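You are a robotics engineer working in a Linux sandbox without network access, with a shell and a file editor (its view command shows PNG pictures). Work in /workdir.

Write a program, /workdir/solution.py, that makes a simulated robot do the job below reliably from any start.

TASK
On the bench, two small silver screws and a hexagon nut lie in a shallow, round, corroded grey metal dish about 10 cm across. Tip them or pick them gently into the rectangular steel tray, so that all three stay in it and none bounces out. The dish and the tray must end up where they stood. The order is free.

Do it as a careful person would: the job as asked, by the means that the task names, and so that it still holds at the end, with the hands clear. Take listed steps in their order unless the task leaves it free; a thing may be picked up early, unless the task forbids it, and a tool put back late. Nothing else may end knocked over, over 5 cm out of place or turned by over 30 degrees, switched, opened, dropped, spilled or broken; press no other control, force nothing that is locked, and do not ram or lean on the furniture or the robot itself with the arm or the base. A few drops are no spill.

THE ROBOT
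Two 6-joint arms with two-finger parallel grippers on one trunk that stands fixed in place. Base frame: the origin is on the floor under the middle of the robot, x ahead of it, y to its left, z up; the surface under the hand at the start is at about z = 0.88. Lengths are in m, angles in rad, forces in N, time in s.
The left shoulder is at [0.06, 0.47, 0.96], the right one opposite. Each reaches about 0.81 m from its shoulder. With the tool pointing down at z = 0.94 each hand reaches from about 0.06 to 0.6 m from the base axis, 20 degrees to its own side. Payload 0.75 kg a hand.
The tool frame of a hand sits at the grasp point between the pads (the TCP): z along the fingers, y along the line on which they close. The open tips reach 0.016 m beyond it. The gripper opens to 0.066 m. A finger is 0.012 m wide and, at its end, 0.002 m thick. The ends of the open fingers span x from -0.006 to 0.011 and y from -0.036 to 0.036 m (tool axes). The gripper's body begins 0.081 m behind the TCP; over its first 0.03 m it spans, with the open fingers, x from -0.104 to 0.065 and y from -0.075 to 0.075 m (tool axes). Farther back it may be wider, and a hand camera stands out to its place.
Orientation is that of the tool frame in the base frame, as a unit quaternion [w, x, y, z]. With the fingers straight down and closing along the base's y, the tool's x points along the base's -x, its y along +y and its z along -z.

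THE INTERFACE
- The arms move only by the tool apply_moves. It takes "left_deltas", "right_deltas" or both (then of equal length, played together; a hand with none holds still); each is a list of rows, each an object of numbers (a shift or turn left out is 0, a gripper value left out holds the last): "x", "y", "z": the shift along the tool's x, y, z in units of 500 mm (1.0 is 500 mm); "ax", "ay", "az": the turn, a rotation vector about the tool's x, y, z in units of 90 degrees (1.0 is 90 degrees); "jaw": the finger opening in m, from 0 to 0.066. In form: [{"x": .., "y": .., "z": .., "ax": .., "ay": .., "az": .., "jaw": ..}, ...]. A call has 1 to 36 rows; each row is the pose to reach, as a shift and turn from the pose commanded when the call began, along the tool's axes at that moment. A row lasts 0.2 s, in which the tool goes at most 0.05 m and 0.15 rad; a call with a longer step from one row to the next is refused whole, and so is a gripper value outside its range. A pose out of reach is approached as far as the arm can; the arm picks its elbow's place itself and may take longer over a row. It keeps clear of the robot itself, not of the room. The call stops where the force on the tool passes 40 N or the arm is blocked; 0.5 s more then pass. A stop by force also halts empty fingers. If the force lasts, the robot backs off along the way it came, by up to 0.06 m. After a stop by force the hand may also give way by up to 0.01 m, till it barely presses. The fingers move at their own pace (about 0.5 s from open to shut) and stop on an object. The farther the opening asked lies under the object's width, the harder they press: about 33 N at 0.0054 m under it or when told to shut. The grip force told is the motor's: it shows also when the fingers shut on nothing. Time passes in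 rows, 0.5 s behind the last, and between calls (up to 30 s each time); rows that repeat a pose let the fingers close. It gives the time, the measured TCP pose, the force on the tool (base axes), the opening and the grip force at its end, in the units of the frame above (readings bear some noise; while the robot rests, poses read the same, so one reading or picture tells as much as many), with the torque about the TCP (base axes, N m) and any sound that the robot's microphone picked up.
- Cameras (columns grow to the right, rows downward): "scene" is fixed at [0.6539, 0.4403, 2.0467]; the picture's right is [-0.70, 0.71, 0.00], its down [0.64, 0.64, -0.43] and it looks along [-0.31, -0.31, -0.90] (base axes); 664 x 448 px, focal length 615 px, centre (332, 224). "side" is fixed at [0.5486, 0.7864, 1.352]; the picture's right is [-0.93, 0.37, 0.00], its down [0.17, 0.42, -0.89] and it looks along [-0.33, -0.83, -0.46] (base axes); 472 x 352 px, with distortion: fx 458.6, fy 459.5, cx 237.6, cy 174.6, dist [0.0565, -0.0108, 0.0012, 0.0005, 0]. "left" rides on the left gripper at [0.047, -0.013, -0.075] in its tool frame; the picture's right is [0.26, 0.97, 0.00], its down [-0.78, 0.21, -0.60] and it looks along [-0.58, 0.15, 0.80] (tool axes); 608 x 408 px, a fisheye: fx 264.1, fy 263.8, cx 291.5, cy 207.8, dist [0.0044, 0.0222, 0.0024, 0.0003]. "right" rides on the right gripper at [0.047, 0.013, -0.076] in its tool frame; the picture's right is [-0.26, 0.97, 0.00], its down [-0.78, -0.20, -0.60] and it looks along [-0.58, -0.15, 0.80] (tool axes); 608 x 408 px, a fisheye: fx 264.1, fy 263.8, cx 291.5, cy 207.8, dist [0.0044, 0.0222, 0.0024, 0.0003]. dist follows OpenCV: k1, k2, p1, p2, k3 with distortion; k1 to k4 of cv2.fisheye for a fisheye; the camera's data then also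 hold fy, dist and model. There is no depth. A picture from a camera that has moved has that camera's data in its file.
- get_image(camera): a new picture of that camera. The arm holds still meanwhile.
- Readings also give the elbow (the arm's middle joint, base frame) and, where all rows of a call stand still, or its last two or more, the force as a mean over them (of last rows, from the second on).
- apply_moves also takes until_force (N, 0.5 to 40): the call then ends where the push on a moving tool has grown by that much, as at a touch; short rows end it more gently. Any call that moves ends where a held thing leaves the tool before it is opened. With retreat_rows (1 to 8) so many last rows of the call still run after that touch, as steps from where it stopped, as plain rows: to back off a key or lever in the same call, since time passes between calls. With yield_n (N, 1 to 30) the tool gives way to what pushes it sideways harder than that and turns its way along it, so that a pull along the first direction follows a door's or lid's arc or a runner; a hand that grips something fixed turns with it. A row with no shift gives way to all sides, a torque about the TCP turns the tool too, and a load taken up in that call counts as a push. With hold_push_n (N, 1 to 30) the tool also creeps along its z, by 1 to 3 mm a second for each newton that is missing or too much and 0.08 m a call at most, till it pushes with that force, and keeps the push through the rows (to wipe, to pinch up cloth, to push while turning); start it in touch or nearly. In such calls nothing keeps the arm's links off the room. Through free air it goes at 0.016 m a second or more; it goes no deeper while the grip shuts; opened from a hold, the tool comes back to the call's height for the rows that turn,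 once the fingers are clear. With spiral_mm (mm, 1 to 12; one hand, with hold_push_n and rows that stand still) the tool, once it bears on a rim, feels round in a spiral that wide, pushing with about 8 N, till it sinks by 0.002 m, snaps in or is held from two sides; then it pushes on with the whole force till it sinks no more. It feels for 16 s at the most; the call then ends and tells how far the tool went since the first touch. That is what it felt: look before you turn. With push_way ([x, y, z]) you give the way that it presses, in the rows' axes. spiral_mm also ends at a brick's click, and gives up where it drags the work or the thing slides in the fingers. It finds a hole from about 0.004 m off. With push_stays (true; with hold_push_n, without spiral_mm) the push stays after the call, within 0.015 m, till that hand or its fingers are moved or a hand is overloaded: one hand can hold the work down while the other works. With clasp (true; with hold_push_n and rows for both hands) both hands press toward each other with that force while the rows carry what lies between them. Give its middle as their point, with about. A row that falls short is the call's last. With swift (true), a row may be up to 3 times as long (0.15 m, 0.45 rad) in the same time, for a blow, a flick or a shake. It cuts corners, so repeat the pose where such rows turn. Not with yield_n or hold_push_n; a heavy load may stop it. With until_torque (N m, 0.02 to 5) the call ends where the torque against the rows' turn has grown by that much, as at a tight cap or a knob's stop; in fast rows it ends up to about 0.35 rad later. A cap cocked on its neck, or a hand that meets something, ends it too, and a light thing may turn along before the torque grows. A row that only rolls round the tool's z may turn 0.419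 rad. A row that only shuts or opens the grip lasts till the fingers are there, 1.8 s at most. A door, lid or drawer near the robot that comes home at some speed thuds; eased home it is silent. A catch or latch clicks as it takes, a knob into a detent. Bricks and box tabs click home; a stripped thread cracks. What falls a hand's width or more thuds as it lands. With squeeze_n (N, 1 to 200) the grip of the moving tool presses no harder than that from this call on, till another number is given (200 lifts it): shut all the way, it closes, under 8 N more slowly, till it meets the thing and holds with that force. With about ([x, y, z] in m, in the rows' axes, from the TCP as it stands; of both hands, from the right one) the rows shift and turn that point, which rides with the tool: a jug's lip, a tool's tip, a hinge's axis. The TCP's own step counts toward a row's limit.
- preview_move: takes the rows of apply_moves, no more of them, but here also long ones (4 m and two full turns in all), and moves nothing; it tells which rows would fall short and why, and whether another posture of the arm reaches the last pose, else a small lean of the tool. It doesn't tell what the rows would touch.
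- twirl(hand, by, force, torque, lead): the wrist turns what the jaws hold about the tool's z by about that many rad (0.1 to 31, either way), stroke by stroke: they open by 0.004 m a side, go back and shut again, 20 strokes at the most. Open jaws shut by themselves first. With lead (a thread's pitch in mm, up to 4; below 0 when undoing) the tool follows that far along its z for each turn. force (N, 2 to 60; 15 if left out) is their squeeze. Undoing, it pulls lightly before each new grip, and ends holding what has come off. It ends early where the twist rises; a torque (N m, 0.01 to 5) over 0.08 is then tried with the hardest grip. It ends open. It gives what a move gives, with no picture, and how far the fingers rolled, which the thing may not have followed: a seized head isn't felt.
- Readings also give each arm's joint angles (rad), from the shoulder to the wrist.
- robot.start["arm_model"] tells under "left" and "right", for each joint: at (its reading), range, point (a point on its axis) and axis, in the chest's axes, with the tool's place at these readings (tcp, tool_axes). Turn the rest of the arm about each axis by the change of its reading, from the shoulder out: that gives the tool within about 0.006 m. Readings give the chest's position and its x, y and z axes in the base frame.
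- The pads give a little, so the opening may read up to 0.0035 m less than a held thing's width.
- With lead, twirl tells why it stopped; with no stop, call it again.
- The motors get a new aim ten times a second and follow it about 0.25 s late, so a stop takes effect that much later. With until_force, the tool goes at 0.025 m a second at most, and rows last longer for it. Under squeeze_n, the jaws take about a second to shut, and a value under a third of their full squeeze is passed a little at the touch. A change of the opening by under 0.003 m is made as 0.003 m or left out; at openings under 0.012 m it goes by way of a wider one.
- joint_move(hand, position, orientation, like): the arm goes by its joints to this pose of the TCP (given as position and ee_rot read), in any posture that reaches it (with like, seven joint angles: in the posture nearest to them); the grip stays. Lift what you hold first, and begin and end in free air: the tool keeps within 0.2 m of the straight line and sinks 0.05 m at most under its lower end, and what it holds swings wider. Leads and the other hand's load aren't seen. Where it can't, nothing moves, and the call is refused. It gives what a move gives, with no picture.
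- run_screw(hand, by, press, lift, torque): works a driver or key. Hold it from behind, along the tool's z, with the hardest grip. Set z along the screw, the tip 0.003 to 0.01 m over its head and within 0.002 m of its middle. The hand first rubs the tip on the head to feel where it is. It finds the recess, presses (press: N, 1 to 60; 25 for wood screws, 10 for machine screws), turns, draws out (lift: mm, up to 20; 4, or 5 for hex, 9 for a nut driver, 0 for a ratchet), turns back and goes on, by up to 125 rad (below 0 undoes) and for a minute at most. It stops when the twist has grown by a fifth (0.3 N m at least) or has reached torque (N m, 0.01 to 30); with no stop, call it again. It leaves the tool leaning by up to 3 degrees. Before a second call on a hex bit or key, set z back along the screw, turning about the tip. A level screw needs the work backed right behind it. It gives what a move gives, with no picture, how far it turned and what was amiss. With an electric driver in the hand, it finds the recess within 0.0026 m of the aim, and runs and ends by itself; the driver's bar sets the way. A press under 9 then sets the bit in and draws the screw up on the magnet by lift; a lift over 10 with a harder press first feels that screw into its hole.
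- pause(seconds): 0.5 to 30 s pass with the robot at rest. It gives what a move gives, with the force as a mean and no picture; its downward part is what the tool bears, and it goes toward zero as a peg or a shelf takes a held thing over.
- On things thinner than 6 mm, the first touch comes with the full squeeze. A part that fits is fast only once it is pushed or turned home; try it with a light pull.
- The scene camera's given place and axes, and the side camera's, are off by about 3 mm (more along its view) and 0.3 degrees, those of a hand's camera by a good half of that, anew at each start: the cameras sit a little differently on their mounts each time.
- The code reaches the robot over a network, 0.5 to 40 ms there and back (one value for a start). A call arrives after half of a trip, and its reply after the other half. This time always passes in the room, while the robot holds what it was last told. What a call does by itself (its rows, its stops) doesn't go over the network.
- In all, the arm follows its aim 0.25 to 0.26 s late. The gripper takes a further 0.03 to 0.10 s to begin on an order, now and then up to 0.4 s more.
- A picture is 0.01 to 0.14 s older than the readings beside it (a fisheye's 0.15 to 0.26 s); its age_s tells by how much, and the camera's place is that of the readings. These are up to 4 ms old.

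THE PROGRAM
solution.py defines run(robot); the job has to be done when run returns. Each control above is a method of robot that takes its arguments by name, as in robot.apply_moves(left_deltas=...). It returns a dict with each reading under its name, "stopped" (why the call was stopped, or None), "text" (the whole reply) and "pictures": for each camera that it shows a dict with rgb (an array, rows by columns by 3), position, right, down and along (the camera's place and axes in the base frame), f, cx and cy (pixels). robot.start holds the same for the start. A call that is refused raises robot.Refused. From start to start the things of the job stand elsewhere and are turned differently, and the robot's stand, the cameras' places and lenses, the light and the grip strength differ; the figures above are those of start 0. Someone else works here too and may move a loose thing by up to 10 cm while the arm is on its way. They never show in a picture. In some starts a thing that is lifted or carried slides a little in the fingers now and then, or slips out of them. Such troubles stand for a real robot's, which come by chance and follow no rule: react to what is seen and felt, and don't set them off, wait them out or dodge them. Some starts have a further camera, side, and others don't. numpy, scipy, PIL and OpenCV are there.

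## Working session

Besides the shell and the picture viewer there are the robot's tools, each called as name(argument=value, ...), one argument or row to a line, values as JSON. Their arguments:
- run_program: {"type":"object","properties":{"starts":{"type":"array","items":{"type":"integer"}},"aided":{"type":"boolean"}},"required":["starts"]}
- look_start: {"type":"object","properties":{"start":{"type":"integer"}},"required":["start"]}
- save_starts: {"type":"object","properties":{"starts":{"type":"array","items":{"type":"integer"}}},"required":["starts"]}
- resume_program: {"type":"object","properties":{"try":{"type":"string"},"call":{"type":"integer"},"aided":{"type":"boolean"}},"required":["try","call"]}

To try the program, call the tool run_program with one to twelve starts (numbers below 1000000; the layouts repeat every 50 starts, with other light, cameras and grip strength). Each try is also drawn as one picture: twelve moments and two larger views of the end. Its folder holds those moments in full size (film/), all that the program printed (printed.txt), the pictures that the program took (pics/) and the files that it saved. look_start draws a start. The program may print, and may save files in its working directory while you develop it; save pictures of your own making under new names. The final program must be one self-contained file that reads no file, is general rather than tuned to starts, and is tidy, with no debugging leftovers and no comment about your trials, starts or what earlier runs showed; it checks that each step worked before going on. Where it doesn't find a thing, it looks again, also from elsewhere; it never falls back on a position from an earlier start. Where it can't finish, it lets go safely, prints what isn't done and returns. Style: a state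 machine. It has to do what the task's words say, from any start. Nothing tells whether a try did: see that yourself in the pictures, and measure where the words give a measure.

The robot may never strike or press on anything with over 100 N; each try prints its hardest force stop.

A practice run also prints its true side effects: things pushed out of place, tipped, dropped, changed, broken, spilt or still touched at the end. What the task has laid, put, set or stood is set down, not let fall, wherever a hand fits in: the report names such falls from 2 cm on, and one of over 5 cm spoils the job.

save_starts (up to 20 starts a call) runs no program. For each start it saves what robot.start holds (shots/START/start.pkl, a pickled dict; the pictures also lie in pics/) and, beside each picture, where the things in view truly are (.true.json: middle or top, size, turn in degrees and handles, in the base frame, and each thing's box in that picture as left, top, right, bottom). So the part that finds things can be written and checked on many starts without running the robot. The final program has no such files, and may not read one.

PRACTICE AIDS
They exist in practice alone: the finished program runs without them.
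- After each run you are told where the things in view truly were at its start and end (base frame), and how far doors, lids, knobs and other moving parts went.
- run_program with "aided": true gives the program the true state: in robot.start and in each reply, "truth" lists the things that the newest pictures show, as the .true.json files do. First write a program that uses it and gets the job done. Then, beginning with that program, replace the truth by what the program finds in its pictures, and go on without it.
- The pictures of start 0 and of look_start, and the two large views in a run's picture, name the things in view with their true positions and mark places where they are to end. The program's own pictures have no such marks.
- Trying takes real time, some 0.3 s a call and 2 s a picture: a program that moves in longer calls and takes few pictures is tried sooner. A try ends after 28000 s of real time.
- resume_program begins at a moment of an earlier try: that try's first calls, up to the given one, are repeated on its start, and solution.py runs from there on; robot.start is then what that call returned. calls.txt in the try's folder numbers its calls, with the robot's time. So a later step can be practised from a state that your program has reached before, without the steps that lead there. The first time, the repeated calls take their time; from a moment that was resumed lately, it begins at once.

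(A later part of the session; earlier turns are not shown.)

```bash
cd /workdir && ls && cat build.sh mkfault.sh && wc -l src/*.py && cat src/a_head.py
```

```text
build.sh
dev
mkfault.sh
pics
runs
shots
solution.py
src
start0
cat src/a_head.py src/b_parts.py src/c_arm.py src/d_job.py "$@" > solution.py
sed "s/%MODES%/$1/" dev/faults.py > /tmp/faults.py; sh build.sh dev/logwrap.py /tmp/faults.py; python -c "import ast;ast.parse(open('solution.py').read())"
  463 src/a_head.py
  140 src/b_parts.py
  206 src/c_arm.py
  452 src/d_job.py
 1261 total
"""Moves two screws and a nut from the round dish into the steel tray, one by one.

The arm's readings are too coarse for such small parts, so every picture of a hand camera is
matched with a map of the bench top, drawn from the scene camera.  That tells where the fingers
truly are.  All places below are in the frame of that map; lengths are in m, angles in rad.
"""
from dataclasses import dataclass, replace

import cv2
import numpy as np
from scipy.ndimage import map_coordinates
from scipy.optimize import least_squares
from scipy.spatial.transform import Rotation

BENCH_Z = 0.88
WORK_LOW, WORK_HIGH = np.array([0.15, -0.50]), np.array([0.75, 0.65])

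DISH_RADIUS, DISH_FACE_RADIUS, DISH_Z = 0.052, 0.047, BENCH_Z + 0.012
TRAY_HALF, TRAY_RIM_Z, TRAY_FLOOR_Z = np.array([0.075, 0.050]), BENCH_Z + 0.022, BENCH_Z + 0.004
SCREW_AXIS_Z, SCREW_SLOPE = 0.004, 0.13    # a screw lies on its head and its tip
NUT_FLATS, NUT_HOLE, NUT_HEIGHT = 0.019, 0.010, 0.008
PART_RADIUS = 0.011

DISH_SURE, TRAY_SURE, NUT_SURE, SCREW_SURE, SCREW_LIKELY = 0.62, 0.72, 0.52, 0.62, 0.52    # of fits

JAW_OPEN = 0.066
TIP_NEAR = np.array([0.0088, 0.0, 0.0157])    # corners of a finger's end, in the tool frame
TIP_FAR = np.array([-0.0016, 0.0, 0.0157])
LENS_PLACE = np.array([0.047, 0.0, -0.076])
UP = np.array([0.0, 0.0, 1.0])

TILT, TILTS = np.radians(30), np.radians(np.arange(9, 49, 3))    # the hand leans away from tall things
CARRY_Z, CLEAR_Z = BENCH_Z + 0.040, BENCH_Z + 0.060    # of the fingertips, with and without a part
SQUEEZE, MIN_HELD, MAX_HELD = 12, 0.002, 0.026
TRAY_ANGLES = np.radians(np.arange(0, 180, 2.5))
TRAY_SPOTS = [(0.037, 0), (-0.037, 0), (0, 0), (0.018, 0.015), (-0.018, -0.015), (0.018, -0.015), (-0.018, 0.015)]
LOOKOUTS = [np.array([0.42, y]) for y in (0.1, 0.3, -0.1, -0.3)]
MAX_STEPS, MAX_TROUBLES = 160, 6


class Trouble(Exception):
    """A step did not work."""


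class Slip(Exception):
    """The part has left the fingers."""


# ---------------------------------------------------------------- geometry

def turn(vector):
    return cv2.Rodrigues(np.asarray(vector, float))[0]


def turn_between(start, end):
    """The rotation vector, in the base frame, that takes one orientation to another."""
    return Rotation.from_matrix(end @ start.T).as_rotvec()


def direction(angle):
    return np.array([np.cos(angle), np.sin(angle)])


def bearing(vector):
    return float(np.arctan2(vector[1], vector[0]))


def wrapped(angle, period=2 * np.pi):
    return (angle + period / 2) % period - period / 2


def norm(vector):
    return np.linalg.norm(vector, axis=-1)


def point(xy, z):
    return np.array([xy[0], xy[1], z])


def tool_axes(heading, tilt):
    """Fingers down and leaning forward along the heading; they close level, across it."""
    return turn(UP * heading) @ turn([0.0, -tilt, 0.0]) @ np.diag([-1.0, 1.0, -1.0])


class Grid:
    """A level raster: columns run along x, rows along y."""

    def __init__(self, low, high, step):
        self.low, self.step = np.asarray(low, float), step
        self.size = tuple(int(n) + 1 for n in np.round((np.asarray(high) - self.low) / step))

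    @classmethod
    def around(cls, middle, half, step):
        half = round(half / step) * step
        return cls(np.asarray(middle[:2]) - half, np.asarray(middle[:2]) + half, step)

    def places(self, fine=1):
        x, y = ((np.arange(n * fine) - (fine - 1) / 2) * self.step / fine for n in self.size)
        return np.stack(np.meshgrid(x, y), -1) + self.low

    def place(self, cell):
        return self.low + np.asarray(cell, float) * self.step

    def cell(self, xy):
        return (np.asarray(xy) - self.low) / self.step


def blur(image, sigma, mask=None):
    if mask is None:
        return cv2.GaussianBlur(image, (0, 0), sigma)
    return blur(image * mask, sigma) / (blur(mask, sigma) + 1e-6)


def correlate(image, kernel):
    return cv2.filter2D(image, -1, kernel.astype(np.float32), borderType=cv2.BORDER_CONSTANT)


# ---------------------------------------------------------------- cameras

class View:
    """A picture with its camera."""

    def __init__(self, picture):
        self.rgb = np.asarray(picture["rgb"])
        self.grey = cv2.cvtColor(self.rgb, cv2.COLOR_RGB2GRAY).astype(np.float32)
        self.position = np.array(picture["position"], float)
        axes = np.array([picture["right"], picture["down"], picture["along"]], float).T
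        self.axes = Rotation.from_matrix(axes).as_matrix()
        self.focal = np.array([picture["f"], picture.get("fy", picture["f"])])
        self.centre = np.array([picture["cx"], picture["cy"]])
        self.dist = np.asarray(picture.get("dist", np.zeros(5)), float)
        self.fisheye = picture.get("model") == "fisheye"
        lit = (blur(self.grey, 2) > 14).astype(np.uint8)
        self.clear = cv2.erode(lit, np.ones((9, 9), np.uint8)).astype(np.float32)

    def pixels(self, points):
        return self.lens((np.asarray(points) - self.position) @ self.axes)

    def lens(self, local):
        k = self.dist
        if self.fisheye:
            aside = np.hypot(local[..., 0], local[..., 1]) + 1e-12
            angle = np.arctan2(aside, local[..., 2])
            a2 = angle * angle
            bent = angle * (1 + a2 * (k[0] + a2 * (k[1] + a2 * (k[2] + a2 * k[3]))))
            return local[..., :2] * (bent / aside)[..., None] * self.focal + self.centre
        flat = np.clip(local[..., :2] / np.maximum(local[..., 2:], 1e-6), -1.5, 1.5)
        x, y = flat[..., 0], flat[..., 1]
        r2 = x * x + y * y
        gain = 1 + r2 * (k[0] + r2 * (k[1] + r2 * k[4]))
        bent = np.stack([x * gain + 2 * k[2] * x * y + k[3] * (r2 + 2 * x * x),
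                         y * gain + 2 * k[3] * x * y + k[2] * (r2 + 2 * y * y)], -1)
        return bent * self.focal + self.centre

    def from_above(self, grid, z, image=None, fine=1):
        """The picture laid flat on the plane at height z, and a mask of where it shows that."""
        places = grid.places(fine)
        rays = np.dstack([places, np.full(places.shape[:2], z)]) - self.position
        where = self.lens(rays @ self.axes).astype(np.float32)
        flat, seen = (cv2.remap(layer, where, None, cv2.INTER_LINEAR)
                      for layer in (self.grey if image is None else image, self.clear))
        seen *= -rays[..., 2] > 0.28 * norm(rays)
        flat, seen = (cv2.resize(layer, grid.size, interpolation=cv2.INTER_AREA)
                      for layer in (flat, seen))
        return flat, (seen > 0.99).astype(np.float32)

    def shows(self, xy, z):
        """Which of these places on the plane z are in clear sight."""
        where = self.pixels(np.c_[xy, np.full(len(xy), z)])
        return map_coordinates(cv2.erode(self.clear, np.ones((25, 25), np.uint8)), where.T[::-1], order=0) > 0

    def slant(self, xy, z):
        """How far a point seems to shift on the plane z for each metre that it lies higher."""
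        return (np.asarray(xy) - self.position[:2]) / (self.position[2] - z)


def finger_edges(width, sign):
    """One finger's outline near its end, as pairs of points: the end, the inner and outer edge."""
    aside = np.array([0.0, sign * width / 2, 0.0])
    near, far = TIP_NEAR + aside, TIP_FAR + aside
    outer = near + [0.0, sign * 0.0005, 0.0]
    return ((near, far), (far, far + [-0.0028, 0.0, -0.02]),
            (outer, outer + [0.0031, sign * 0.0114, -0.02]))


def mask_fingers(view, lens_place, lens_axes, width):
    """Takes the fingers out of the view's clear area."""
    height, length = view.grey.shape
    hidden = np.zeros((height, length), np.uint8)
    along = np.linspace(0, 1, 8)[:, None]
    for sign in (-1, 1):
        _, (far, inner), (near, outer) = finger_edges(width, sign)
        inner = view.lens((far + along * 4 * (inner - far) - lens_place) @ lens_axes)
        outer = view.lens((near + along * 3.5 * (outer - near) + along ** 2 * [0.008, 0, 0]
                           - lens_place) @ lens_axes)
        border = length if sign > 0 else 0
        corners = [[border, outer[-1, 1]], [border, height], [inner[-1, 0], height]]
        outline = np.vstack([outer, corners, inner[::-1]])
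        cv2.fillPoly(hidden, [outline.round().astype(np.int32)], 1)
    view.clear *= 1 - cv2.dilate(hidden, np.ones((7, 7), np.uint8))


def fit_lens_place(view, lens_place, lens_axes, width):
    """Where the hand's camera sits in the tool frame, by the fingertips; None if they are unclear."""
    points, tangents = [], []
    for sign in (-1, 1):
        for (start, end), way in zip(finger_edges(width, sign), (-sign, -sign, sign)):
            points += [start + t * (end - start) for t in np.linspace(0.18, 0.82, 8)]
            tangents += [0.01 * way * (end - start)] * 8
    points, tangents = np.array(points), np.array(tangents)
    smooth = blur(np.log(view.grey + 20), 0.8)
    shift = np.zeros(3)

    def project(shift_mm, these=points):
        return view.lens((these - lens_place - shift_mm / 1000) @ lens_axes)

    for reach in (12, 6, 3):
        pixels = project(shift)
        normals = (project(shift, points + tangents) - pixels)[:, ::-1] * [1, -1]
        normals /= norm(normals)[:, None]
        steps = np.arange(-reach, reach + 0.1, 0.25)
        probes = pixels[:, None] + normals[:, None] * steps[:, None]
        rise = np.gradient(map_coordinates(smooth, [probes[..., 1], probes[..., 0]], order=1), axis=1)
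        found = pixels + normals * steps[rise.argmax(1), None]
        fit = least_squares(lambda s: np.r_[((project(s) - found) * normals).sum(1), s / 4],
                            shift, loss="cauchy", f_scale=0.7)
        shift = fit.x
    if np.mean(np.abs(fit.fun[:-3]) < 1.0) < 0.8 or norm(shift) > 8:
        return None
    return lens_place + shift / 1000


# ---------------------------------------------------------------- the bench as a landmark

class BenchMap:
    """The stains and scratches of the bench top, seen from above."""

    GRID = Grid(WORK_LOW - 0.03, WORK_HIGH + 0.03, 0.0015)
    SPREAD = np.array([0.008] * 3 + [0.07] * 3)    # how far readings lie from the truth

    def __init__(self, view, raised):
        self.texture, self.known = self.flatten(view, self.GRID, raised)

    @staticmethod
    def flatten(view, grid, raised):
        """The bench's texture at even contrast, without what the raised things hide."""
        flat, seen = view.from_above(grid, BENCH_Z, np.log(view.grey + 8), fine=2)
        for thing in raised:
            foot = thing.outline()
            top = foot + view.slant(foot, thing.top) * (thing.top - BENCH_Z)
            hull = cv2.convexHull(grid.cell(np.vstack([foot, top])).round().astype(np.int32))
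            cv2.fillConvexPoly(seen, hull, 0)
            cv2.polylines(seen, [hull], True, 0, 5)
        band = blur(flat, 0.9, seen) - blur(flat, 5, seen)
        return band / np.sqrt(blur(band * band, 6, seen) + 1e-4) * seen, seen

    def extend(self, view, raised):
        """Fills blank areas of the map from a view whose place is known."""
        texture, seen = self.flatten(view, self.GRID, raised)
        new = (seen > 0) & (self.known == 0)
        self.texture[new], self.known[new] = texture[new], 1

    def matches(self, view, raised, search, half):
        """Pairs of bench points: where the view puts a patch, and where the map has it."""
        first = np.maximum(self.GRID.cell(view.position[:2] - 0.33).astype(int), 0)
        last = np.minimum(self.GRID.cell(view.position[:2] + 0.33).astype(int),
                          np.array(self.GRID.size) - 1)
        grid = Grid(self.GRID.place(first), self.GRID.place(last), self.GRID.step)
        texture, seen = self.flatten(view, grid, raised)
        cover = cv2.blur(seen, (2 * half + 1,) * 2)
        chart, wide = self.texture[first[1]:, first[0]:], half + search
        pairs = []
        for row in range(wide, grid.size[1] - wide, half):
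            for col in range(wide, grid.size[0] - wide, half):
                if cover[row, col] < 0.8:
                    continue
                fits = cv2.matchTemplate(chart[row - wide:row + wide + 1, col - wide:col + wide + 1],
                                         texture[row - half:row + half + 1, col - half:col + half + 1],
                                         cv2.TM_CCOEFF_NORMED)
                _, best, _, (x, y) = cv2.minMaxLoc(fits)
                if best > 0.5 and 0 < min(x, y) and max(x, y) < 2 * search:
                    peak = [0.5 * (a - c) / (a - 2 * b + c - 1e-9)
                            for a, b, c in (fits[y, x - 1:x + 2], fits[y - 1:y + 2, x])]
                    pairs.append([[col, row], np.array([col + x, row + y]) - search + peak])
        places = grid.place(np.reshape(pairs, (-1, 2, 2)))
        return np.concatenate([places, np.full((len(places), 2, 1), BENCH_Z)], -1)

    def locate(self, view, tcp, guess, raised):
        """Corrects the view's place; returns that shift and turn about the TCP, or None."""
        read_position, read_axes = view.position, view.axes
        rng = np.random.default_rng(0)
        error = np.array(guess, float)

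        def placed(error):
            rotation = turn(error[3:])
            return tcp + error[:3] + rotation @ (read_position - tcp), rotation @ read_axes

        for search, half, slack in ((22, 11, 3.0), (7, 9, 1.3), (3, 8, 1.3)):
            view.position, view.axes = placed(error)
            pairs = self.matches(view, raised, search, half)
            if len(pairs) < 8:
                return None
            rays = (pairs[:, 0] - view.position) @ view.axes
            rays /= norm(rays)[:, None]

            def misses(error):
                position, axes = placed(error)
                return np.cross(rays @ axes.T, pairs[:, 1] - position) / 0.0006

            miss = misses(error)
            slope = np.stack([misses(error + 1e-5 * e) - miss for e in np.eye(6)], -1) / 1e-5

            def solve(weights):
                rows = (slope * weights[:, None, None]).reshape(-1, 6)
                return np.linalg.solve(rows.T @ rows + np.diag(self.SPREAD ** -2),
                                       -rows.T @ (miss * weights[:, None]).ravel()
                                       - error / self.SPREAD ** 2)

            def agreement(step):
                return 1 / (1 + (norm(miss + slope @ step) / slack) ** 2)

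            trials = [solve((rng.permutation(len(pairs)) < 3).astype(float)) for _ in range(150)]
            step = max(trials, key=lambda step: agreement(step).sum())
            for _ in range(8):
                step = solve(agreement(step))
            error = error + step
        agreed = agreement(step) > 0.3
        if agreed.sum() < 25 or agreed.mean() < 0.5 or np.any(np.abs(error) > 4 * self.SPREAD):
            return None
        view.position, view.axes = placed(error)
        return error


def find_front_edge(view, inside):
    """The x of the bench's front edge: the first long straight line from a place toward the robot."""
    grid = Grid((WORK_LOW[0], inside[1] - 0.25), (inside[0], inside[1] + 0.25), 0.002)
    flat, seen = view.from_above(grid, BENCH_Z, np.log(view.grey + 8), fine=2)
    steps = np.ma.masked_where(seen[:, 2:] * seen[:, :-2] == 0, flat[:, 2:] - flat[:, :-2])
    lines = np.flatnonzero(np.abs(np.ma.median(steps, axis=0)).filled(0) > 0.3)
    return grid.place((lines.max(initial=0), 0))[0]


# ---------------------------------------------------------------- the dish and the tray

@dataclass
class Dish:
    xy: np.ndarray
    score: float = 0.0
    top = DISH_Z

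    def outline(self):
        return self.xy + DISH_RADIUS * direction(np.linspace(0, 2 * np.pi, 24)).T

    def depth(self, xy):
        """How far inside the edge a place lies; below zero outside."""
        return DISH_RADIUS - norm(xy - self.xy)

    def gap(self, xy):
        return -self.depth(xy)


@dataclass
class Tray:
    xy: np.ndarray
    angle: float
    score: float = 0.0
    top = TRAY_RIM_Z

    def place(self, local):
        return self.xy + np.asarray(local) @ turn(UP * self.angle)[:2, :2].T

    def outline(self):
        return self.place(TRAY_HALF * [[1, 1], [-1, 1], [-1, -1], [1, -1]])

    def depth(self, xy):
        """How far inside the edge a place lies; below zero outside."""
        return (TRAY_HALF - np.abs((xy - self.xy) @ turn(UP * self.angle)[:2, :2])).min(-1)

    def gap(self, xy):
        return np.abs(self.depth(xy) - 0.002) - 0.002


def edge_field(flat, seen, sigma, floor):
    """Edge directions as doubled-angle vectors: of length one on a clean edge, else short."""
    smooth = blur(flat, sigma, seen)
    gy, gx = np.gradient(smooth)
    seen = cv2.erode(seen, np.ones((3, 3), np.uint8))
    energy = blur(gx * gx + gy * gy, sigma) + floor ** 2
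    return blur(gx * gx - gy * gy, sigma) / energy * seen, blur(2 * gx * gy, sigma) / energy * seen


def line_field(flat, seen, sigma, floor):
    """The same for thin light lines."""
    gy, gx = np.gradient(blur(flat, sigma, seen))
    (gxy, gxx), gyy = np.gradient(gx), np.gradient(gy, axis=0)
    a, b = gyy - gxx, -2 * gxy
    seen = cv2.erode(seen, np.ones((5, 5), np.uint8)) * (gxx + gyy < 0)
    energy = np.sqrt(blur(a * a + b * b, 1.5 * sigma) + floor ** 2)
    return np.clip(a / energy, -1.5, 1.5) * seen, np.clip(b / energy, -1.5, 1.5) * seen


def splat(cells, weights, half):
    """A kernel that holds the weights at cells counted from its middle."""
    kernel = np.zeros((2 * half + 1,) * 2)
    base = np.floor(cells).astype(int)
    for corner in ((0, 0), (0, 1), (1, 0), (1, 1)):
        share = (1 - np.abs(cells - base - corner)).prod(1)
        np.add.at(kernel, tuple((base + corner + half).T[::-1]), weights * share)
    return kernel


def edge_score(field, offsets, normals, step):
    """For each cell, how well an outline about it runs along the edges (1 at best)."""
    half = int(np.abs(offsets).max() / step) + 2
    return sum(correlate(layer, splat(offsets / step, wave(2 * normals) / len(normals), half))
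               for layer, wave in zip(field, (np.cos, np.sin)))


def best_cell(scores, grid):
    _, score, _, cell = cv2.minMaxLoc(scores)
    return score, grid.place(cell)


def find_dish(view, grid):
    """The best fit of the dish: a light ring round a face with a pale middle."""
    flat, seen = view.from_above(grid, DISH_Z, np.log(view.grey + 8), fine=2)
    field = edge_field(flat, seen, 0.8, 0.008)
    angles = np.linspace(0, 2 * np.pi, 160, endpoint=False)
    half = int(0.06 / grid.step) + 2

    def ring(image, radius):
        return correlate(image, splat(radius * direction(angles).T / grid.step, 1 / len(angles), half))

    def shade(*radii):
        return sum(ring(flat * seen, r) for r in radii) / (sum(ring(seen, r) for r in radii) + 1e-3)

    edges = sum(edge_score(field, radius * direction(angles).T, angles, grid.step)
                for radius in (DISH_FACE_RADIUS, DISH_RADIUS)) / 2
    face = shade(0.041, 0.044)
    light_ring = np.clip((shade(0.0495) - face) / 0.1, 0, 1)
    pale_middle = np.clip((shade(0.010, 0.016, 0.022) - face) / 0.15, 0, 1)
    score, xy = best_cell(edges * np.sqrt(light_ring * pale_middle), grid)
    return Dish(xy, score)


def find_tray(view, grid, angles, share=0.8, middles=1.0):
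    """The best fit of the tray's rim, of which at least that share should be in sight."""
    flat, seen = view.from_above(grid, TRAY_RIM_Z, np.log(view.grey + 8), fine=2)
    field = (0.4 * np.array(edge_field(flat, seen, 0.8, 0.006))
             + 0.6 * np.array(line_field(flat, seen, 0.8, 0.01)))
    seen = cv2.erode(seen, np.ones((3, 3), np.uint8))
    long, short = TRAY_HALF - 0.0015
    sides = [((x, s * short), np.pi / 2) for x in np.arange(-0.066, 0.067, 0.001) for s in (-1, 1)]
    sides += [((s * long, y), 0.0) for y in np.arange(-0.041, 0.042, 0.001) for s in (-1, 1)]
    offsets, normals = (np.array(column) for column in zip(*sides))
    fits = []
    for angle in angles:
        rim = Tray(np.zeros(2), angle).place(offsets)
        shown = correlate(seen, splat(rim / grid.step, 1 / len(rim), int(0.09 / grid.step) + 2))
        scores = edge_score(field, rim, normals + angle, grid.step) / np.maximum(shown, share)
        score, xy = best_cell(scores * middles, grid)
        fits.append(Tray(xy, angle, score))
    return max(fits, key=lambda tray: tray.score)
```

```bash
cd /workdir && cat src/b_parts.py src/c_arm.py
```

```text
# ---------------------------------------------------------------- the screws and the nut

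GRAIN = {DISH_Z: 0.02, BENCH_Z: 0.008, TRAY_FLOOR_Z: 0.004}    # the fine detail of each bare floor


@dataclass
class Part:
    kind: str
    xy: np.ndarray
    floor: float    # the height of what it lies on
    angle: float    # a screw's way from head to tip; the way that a nut's flat faces
    score: float

    @property
    def top(self):
        return self.floor + 0.010

    def gap(self, xy):
        return norm(xy - self.xy) - PART_RADIUS

    def overlaps(self, other):
        """Whether the two can't both be there: a screw counts as a thin rod, a nut as a disc."""
        ours, theirs = (part.xy + np.linspace(-0.009, 0.009, 13)[:, None] * direction(part.angle)
                        * (part.kind == "screw") for part in (self, other))
        least = sum(0.0015 if part.kind == "screw" else 0.007 for part in (self, other))
        return norm(ours[:, None] - theirs).min() < least


def shifted(image, cells):
    """The image as read so many cells away from each cell."""
    return cv2.warpAffine(image, np.c_[np.eye(2), -np.asarray(cells)], image.shape[::-1],
                          borderMode=cv2.BORDER_REPLICATE)


def peaks(scores, grid, least, apart=0.008):
    """The cells (row, column) where the scores peak, best first."""
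    scores, found = scores.copy(), []
    while len(found) < 8:
        _, score, _, cell = cv2.minMaxLoc(scores)
        if score < least:
            break
        found.append(cell[::-1])
        cv2.circle(scores, cell, int(apart / grid.step), -1, -1)
    return found


def screw_scores(view, grid, floor, angles, raised):
    """For each angle and cell, how much a bright shank with a head stands out there."""
    level, places, mm = floor + SCREW_AXIS_Z, grid.places(), 0.001 / grid.step
    colour, seen = view.from_above(grid, level, np.log(view.rgb + np.float32(8)))
    grey, blueness = colour.mean(-1), colour[..., 2] - colour[..., :2].mean(-1)
    sparkle = np.sqrt(blur((blur(grey, 0.4 * mm, seen) - blur(grey, 0.8 * mm, seen)) ** 2, 0.8 * mm, seen))
    silver = grey + 3 * blur(blueness, 0.6 * mm, seen) + 0.6 * np.log(sparkle + GRAIN[floor])
    silver = blur(np.where(seen > 0, silver, blur(silver, 4 * mm, seen)), 0.6 * mm)
    blob = blur(silver, 1.3 * mm)
    slant = view.slant(places, level)
    rims = np.any([np.abs(thing.depth(places - slant * (z - level)) - 0.002) < 0.005
                   for thing in raised for z in (thing.top, (thing.top + floor) / 2, floor)], 0).astype(np.float32)
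    scores = []
    for angle in angles:
        along = (direction(angle) - slant.mean((0, 1)) * SCREW_SLOPE) * mm
        across = direction(angle + np.pi / 2) * mm

        def at(image, u, v=0.0):
            return shifted(image, u * along + v * across)

        def beside(image, *spots):
            return np.array([at(image, u, sign * v) for u, v in spots for sign in (-1, 1)])

        bar = correlate(silver, splat(np.linspace(-2, 2, 9)[:, None] * along, 1 / 9, int(4 * mm) + 2))
        flanks = beside(bar, (0, 4.6))
        ridge = bar - (flanks.max(0) + flanks.mean(0)) / 2
        shank = [at(ridge, u) for u in (-3, 1, 5, 8.5)]
        head = at(blob, -8.5) - beside(blob, (-15, 1.5), (-13.5, 6), (-8.5, 8.5)).max(0)
        neck = beside(blob, (-8, 2.7)).mean(0) - beside(blob, (-2.5, 4.4)).mean(0)
        tip = at(bar, 8) - beside(blob, (15, 1.3), (13.5, 5)).max(0)
        cues = np.tanh(np.array(shank + [head, neck, tip]) / 0.5)
        score = (cues[:4].mean(0) + cues[4:].mean(0) + cues.min(0)) / 3
        score -= 0.13 * sum(at(rims, u) for u in (-8, 0, 8))
        scores.append(score * at(seen, -10) * at(seen, 10))
    return np.array(scores)


def find_screws(view, grid, floor, allowed, raised, least):
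    angles = np.radians(np.arange(0, 360, 10))
    scores = screw_scores(view, grid, floor, angles, raised) * allowed
    found = []
    for row, col in peaks(scores.max(0), grid, least):
        rough = grid.place((col, row))
        close = Grid.around(rough, 0.02, 0.0004)
        turns = angles[scores[:, row, col].argmax()] + np.radians(np.arange(-10, 11, 2))
        fine = screw_scores(view, close, floor, turns, raised) * (norm(close.places() - rough) < 0.003)
        best, row, col = np.unravel_index(fine.argmax(), fine.shape)
        found.append(Part("screw", close.place((col, row)), floor, turns[best], float(fine.max())))
    return found


def find_nuts(view, grid, floor, allowed, least):
    """Hexagons with a dark hole, seen on the level of their top face."""
    flat, seen = view.from_above(grid, floor + NUT_HEIGHT, np.log(view.grey + 8))
    mm = 0.001 / grid.step
    field = edge_field(flat, seen, 0.6 * mm, 0.008 / mm)
    smooth = blur(flat, mm, seen)
    ring, hole = (np.array([shifted(smooth, radius * mm * direction(angle))
                            for angle in np.radians(np.arange(0, 360, 30))]) for radius in (7.3, 2.2))
    dark = np.sqrt(np.clip((np.sort(ring, 0)[1] - hole.mean(0)) / 0.15, 0, 1))
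    angles = np.radians(np.arange(0, 60, 10))
    scores = []
    for angle in angles:
        normals = np.repeat(angle + np.arange(6) * np.pi / 3, 7)
        sides = (direction(normals) + np.tile(np.linspace(-0.42, 0.42, 7), 6) * direction(normals + np.pi / 2)).T
        edges = sum(edge_score(field, sides * size / 2, normals, grid.step) for size in (NUT_HOLE, NUT_FLATS))
        scores.append(edges / 2 * dark * allowed)
    scores = np.array(scores)
    return [Part("nut", grid.place((col, row)), floor, angles[scores[:, row, col].argmax()],
                 float(scores[:, row, col].max())) for row, col in peaks(scores.max(0), grid, least)]


def floor_at(xy, dish, tray):
    return np.where(dish.depth(xy) > 0, DISH_Z, np.where(tray.depth(xy) > 0, TRAY_FLOOR_Z, BENCH_Z))


def merged(parts):
    """The parts, best first, without those that lie on top of a better one."""
    kept = []
    for part in sorted(parts, key=lambda part: (part.kind == "nut", part.score), reverse=True):
        if not any(part.overlaps(other) for other in kept):
            kept.append(part)
    return kept


def find_parts(view, middle, radius, floor, dish, tray, least):
    """The screws and nuts that lie on this floor within the radius."""
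    grid = Grid.around(middle, radius + 0.016, 0.0007)
    places = grid.places()
    allowed = (floor_at(places, dish, tray) == floor) & (norm(places - middle) < radius) & (tray.gap(places) > 0.002)
    return merged(find_nuts(view, grid, floor, allowed, NUT_SURE)
                  + find_screws(view, grid, floor, allowed, (dish, tray), least))


# ---------------------------------------------------------------- the arms

class Chain:
    """The kinematics of one arm."""

    def __init__(self, start, side):
        model = start["arm_model"][side]
        chest = np.array(start["chest position"])
        self.used = [i for i, axis in enumerate(model["axis"]) if norm(np.array(axis)) > 0.5]
        self.zero, self.limits, self.points, self.axes = (
            np.array(model[key])[self.used] for key in ("at", "range", "point", "axis"))
        self.points += chest
        self.axes /= norm(self.axes)[:, None]
        self.tcp = np.array(model["tcp"]) + chest
        self.tool = Rotation.from_matrix(np.array(model["tool_axes"]).T).as_matrix()
        self.shoulder, elbow, wrist = self.points[[1, 2, 4]]
        self.wrist = self.tool.T @ (wrist - self.tcp)
        self.length = norm(elbow - self.shoulder) + norm(wrist - elbow)

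    def forward(self, joints):
        """The tool's place and axes, and their Jacobian."""
        rotation, shift, axes, points = np.eye(3), np.zeros(3), [], []
        for axis, pivot, angle in zip(self.axes, self.points, joints - self.zero):
            axes.append(rotation @ axis)
            points.append(rotation @ pivot + shift)
            step = turn(axis * angle)
            shift = shift + rotation @ (pivot - step @ pivot)
            rotation = rotation @ step
        place = rotation @ self.tcp + shift
        jacobian = np.vstack([np.cross(axes, place - np.array(points)).T, np.transpose(axes)])
        return place, rotation @ self.tool, jacobian

    def inverse(self, place, axes, seed):
        """The joint angles near the seed that give this pose, or None."""
        joints = np.array(seed)
        for _ in range(40):
            now, now_axes, jacobian = self.forward(joints)
            miss = np.r_[place - now, turn_between(now_axes, axes)]
            if np.abs(miss).max() < 2e-5:
                return joints
            step = np.linalg.solve(jacobian.T @ jacobian + 1e-5 * np.eye(6), jacobian.T @ miss)
            joints = np.clip(joints + step * min(1, 0.3 / np.abs(step).max()),
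                             self.limits[:, 0] + 0.05, self.limits[:, 1] - 0.05)
        return None

    def posture(self, place, axes):
        """The elbow-up joint angles for a pose, or None where the arm would be strained."""
        if norm(place + axes @ self.wrist - self.shoulder) > self.length:
            return None
        swing = wrapped(bearing(place - self.shoulder) - bearing(self.tcp - self.shoulder))
        seed = np.array([self.zero[0] + swing * self.axes[0, 2], 0.3, 1.3, 0.0, 1.1, 0.0])
        joints = self.inverse(place, axes, seed)
        if joints is None or joints[2] < 0.6 or joints[4] < 0.35 or np.abs(joints[[3, 5]]).max() > 2.4:
            return None
        return joints


class Arm:
    """One arm, steered by where its fingers truly are.

    Friction leaves each joint short of its aim, by an amount that depends on the way it last
    moved.  The aims are led by that amount.
    """

    def __init__(self, robot, side):
        self.robot, self.side = robot, side
        self.chain = Chain(robot.start, side)
        self.error = np.zeros(6)    # true pose less read pose: a shift, and a turn about the TCP
        self.lenses = []
        self.take(robot.start)
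        self.aim = self.joints.copy()
        self.synced = False

    def take(self, reply):
        """Takes in the readings of a reply."""
        self.read_place = np.array(reply[self.side + "_position"])
        self.read_axes = Rotation.from_quat(np.roll(reply[self.side + "_ee_rot"], -1)).as_matrix()
        self.width = reply[self.side + "_gripper_width"]
        joints = np.array(reply[self.side + "_joint angles"])[self.chain.used]
        place, _, jacobian = self.chain.forward(joints)
        self.joints = joints + np.linalg.pinv(jacobian[:3], 0.05) @ (self.read_place - place)

    @property
    def place(self):
        return self.read_place + self.error[:3]

    @property
    def axes(self):
        return turn(self.error[3:]) @ self.read_axes

    @property
    def tip(self):
        return self.place + self.axes @ TIP_NEAR

    def as_read(self, place, axes):
        return place - self.error[:3], turn(self.error[3:]).T @ axes

    def posture(self, place, axes):
        return self.chain.posture(*self.as_read(place, axes))

    def heading_to(self, xy):
        return bearing(np.asarray(xy[:2]) - self.chain.shoulder[:2])

    def lag(self, joints):
        """Reading less aim of each joint after a move up (first row) and down (second row)."""
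        lever = norm(self.chain.forward(joints)[0][:2] - self.chain.shoulder[:2])
        return np.array([[-0.002, 0.041 * lever - 0.017, -0.001, -0.002, -0.003, -0.002],
                         [0.003, 0.089 * lever - 0.005, 0.014, 0.002, 0.005, 0.002]])

    def swing(self, place, axes):
        """A long move through free air, which also makes the arm's aim known."""
        joints = self.posture(place, axes)
        if joints is None:
            raise Trouble(f"the {self.side} hand can't reach {np.round(place, 2)}")
        place, axes = self.as_read(place, axes)
        like = np.zeros(7)
        like[self.chain.used] = joints
        self.take(self.robot.joint_move(
            hand=self.side, position=place.tolist(), like=like.tolist(),
            orientation=np.roll(Rotation.from_matrix(axes).as_quat(), 1).tolist()))
        self.aim, self.synced = joints, True

    def play(self, aims, jaw=None, **options):
        """Runs rows of joint aims; False if the robot broke the call off."""
        origin, origin_axes, _ = self.chain.forward(self.aim)
        rows = []
        for aim in aims:
            place, axes, _ = self.chain.forward(aim)
            shift = origin_axes.T @ (place - origin) / 0.5
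            swivel = origin_axes.T @ turn_between(origin_axes, axes) / (np.pi / 2)
            rows.append(dict(zip(("x", "y", "z", "ax", "ay", "az"), np.r_[shift, swivel].tolist())))
            if jaw is not None:
                rows[-1]["jaw"] = float(jaw)
        reply = self.robot.apply_moves(**{self.side + "_deltas": rows}, **options)
        self.take(reply)
        self.aim = aims[-1]
        if reply["stopped"]:
            self.aim, self.synced = self.joints.copy(), False
        return not reply["stopped"]

    def glide(self, *poses, step=0.02, jaw=None):
        """Moves in straight lines through the poses; False if the robot broke the move off."""
        aims, joints, expected = [self.aim], self.joints, self.joints.copy()
        for pose in poses:
            start, start_axes, _ = self.chain.forward(joints)
            end, end_axes = self.as_read(*pose)
            swivel = turn_between(start_axes, end_axes)
            count = int(max(norm(end - start) / step, norm(swivel) / 0.09)) + 1
            for share in np.arange(1, count + 1) / count:
                joints = self.chain.inverse(start + share * (end - start),
                                            turn(share * swivel) @ start_axes, joints)
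                if joints is None:
                    raise Trouble(f"the {self.side} hand can't reach {np.round(pose[0], 2)}")
                moving = np.abs(joints - expected) > 0.001
                aim = joints - np.where(joints > expected, *self.lag(joints))
                aims += self.bridge(aims[-1], np.where(moving, aim, aims[-1]))
                expected[moving] = joints[moving]
        aims = aims[1:] + aims[-1:] * 2
        return all(self.play(aims[first:first + 36], jaw) for first in range(0, len(aims), 36))

    def bridge(self, start, end):
        """Rows from one aim to the next, none of them too long for the robot."""
        (a, a_axes, _), (b, b_axes, _) = self.chain.forward(start), self.chain.forward(end)
        count = int(max(norm(b - a) / 0.047, norm(turn_between(a_axes, b_axes)) / 0.14)) + 1
        return [start + (end - start) * (i + 1) / count for i in range(count)]

    def rise(self, height):
        """Lifts the fingertips to that height, drawing back toward the shoulder if it must."""
        lift = UP * max(height - self.tip[2], 0.0)
        inward = -point(direction(self.heading_to(self.place)), 0.0)
        for back in (0.0, 0.02, 0.04, 0.07):
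            if self.posture(self.place + lift + back * inward, self.axes) is not None:
                break
        first = lift * min(1.0, 0.025 / (lift[2] + 1e-6))
        return self.glide((self.place + first, self.axes), (self.place + lift + back * inward, self.axes))

    def relax(self):
        """Aims each joint at the middle of its slack, so that the hand stays put but doesn't press."""
        aims = self.bridge(self.aim, self.joints - self.lag(self.joints).mean(0))
        return self.play(aims + aims[-1:])

    def set_jaw(self, width, rows=3, **options):
        return self.play([self.aim] * rows, width, **options)

    def wait(self, seconds):
        self.take(self.robot.pause(seconds=seconds))

    def look(self, chart, raised):
        """A picture that is placed on the map; it also tells the hand's true pose.  Or None."""
        self.wait(0.5)
        view = View(self.robot.get_image(camera=self.side)["pictures"][self.side])
        given = self.read_axes.T @ (view.position - self.read_place)
        lens_axes = self.read_axes.T @ view.axes
        if len(self.lenses) < 5 and self.width > 0.05:
            fitted = fit_lens_place(view, given, lens_axes, self.width)
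            self.lenses += [] if fitted is None else [fitted]
        lens = np.median(self.lenses, axis=0) if self.lenses else given
        view.position = self.read_place + self.read_axes @ lens
        mask_fingers(view, lens, lens_axes, self.width)
        error = chart.locate(view, self.read_place, self.error, raised)
        if error is None:
            return None
        self.error = error
        return view
```

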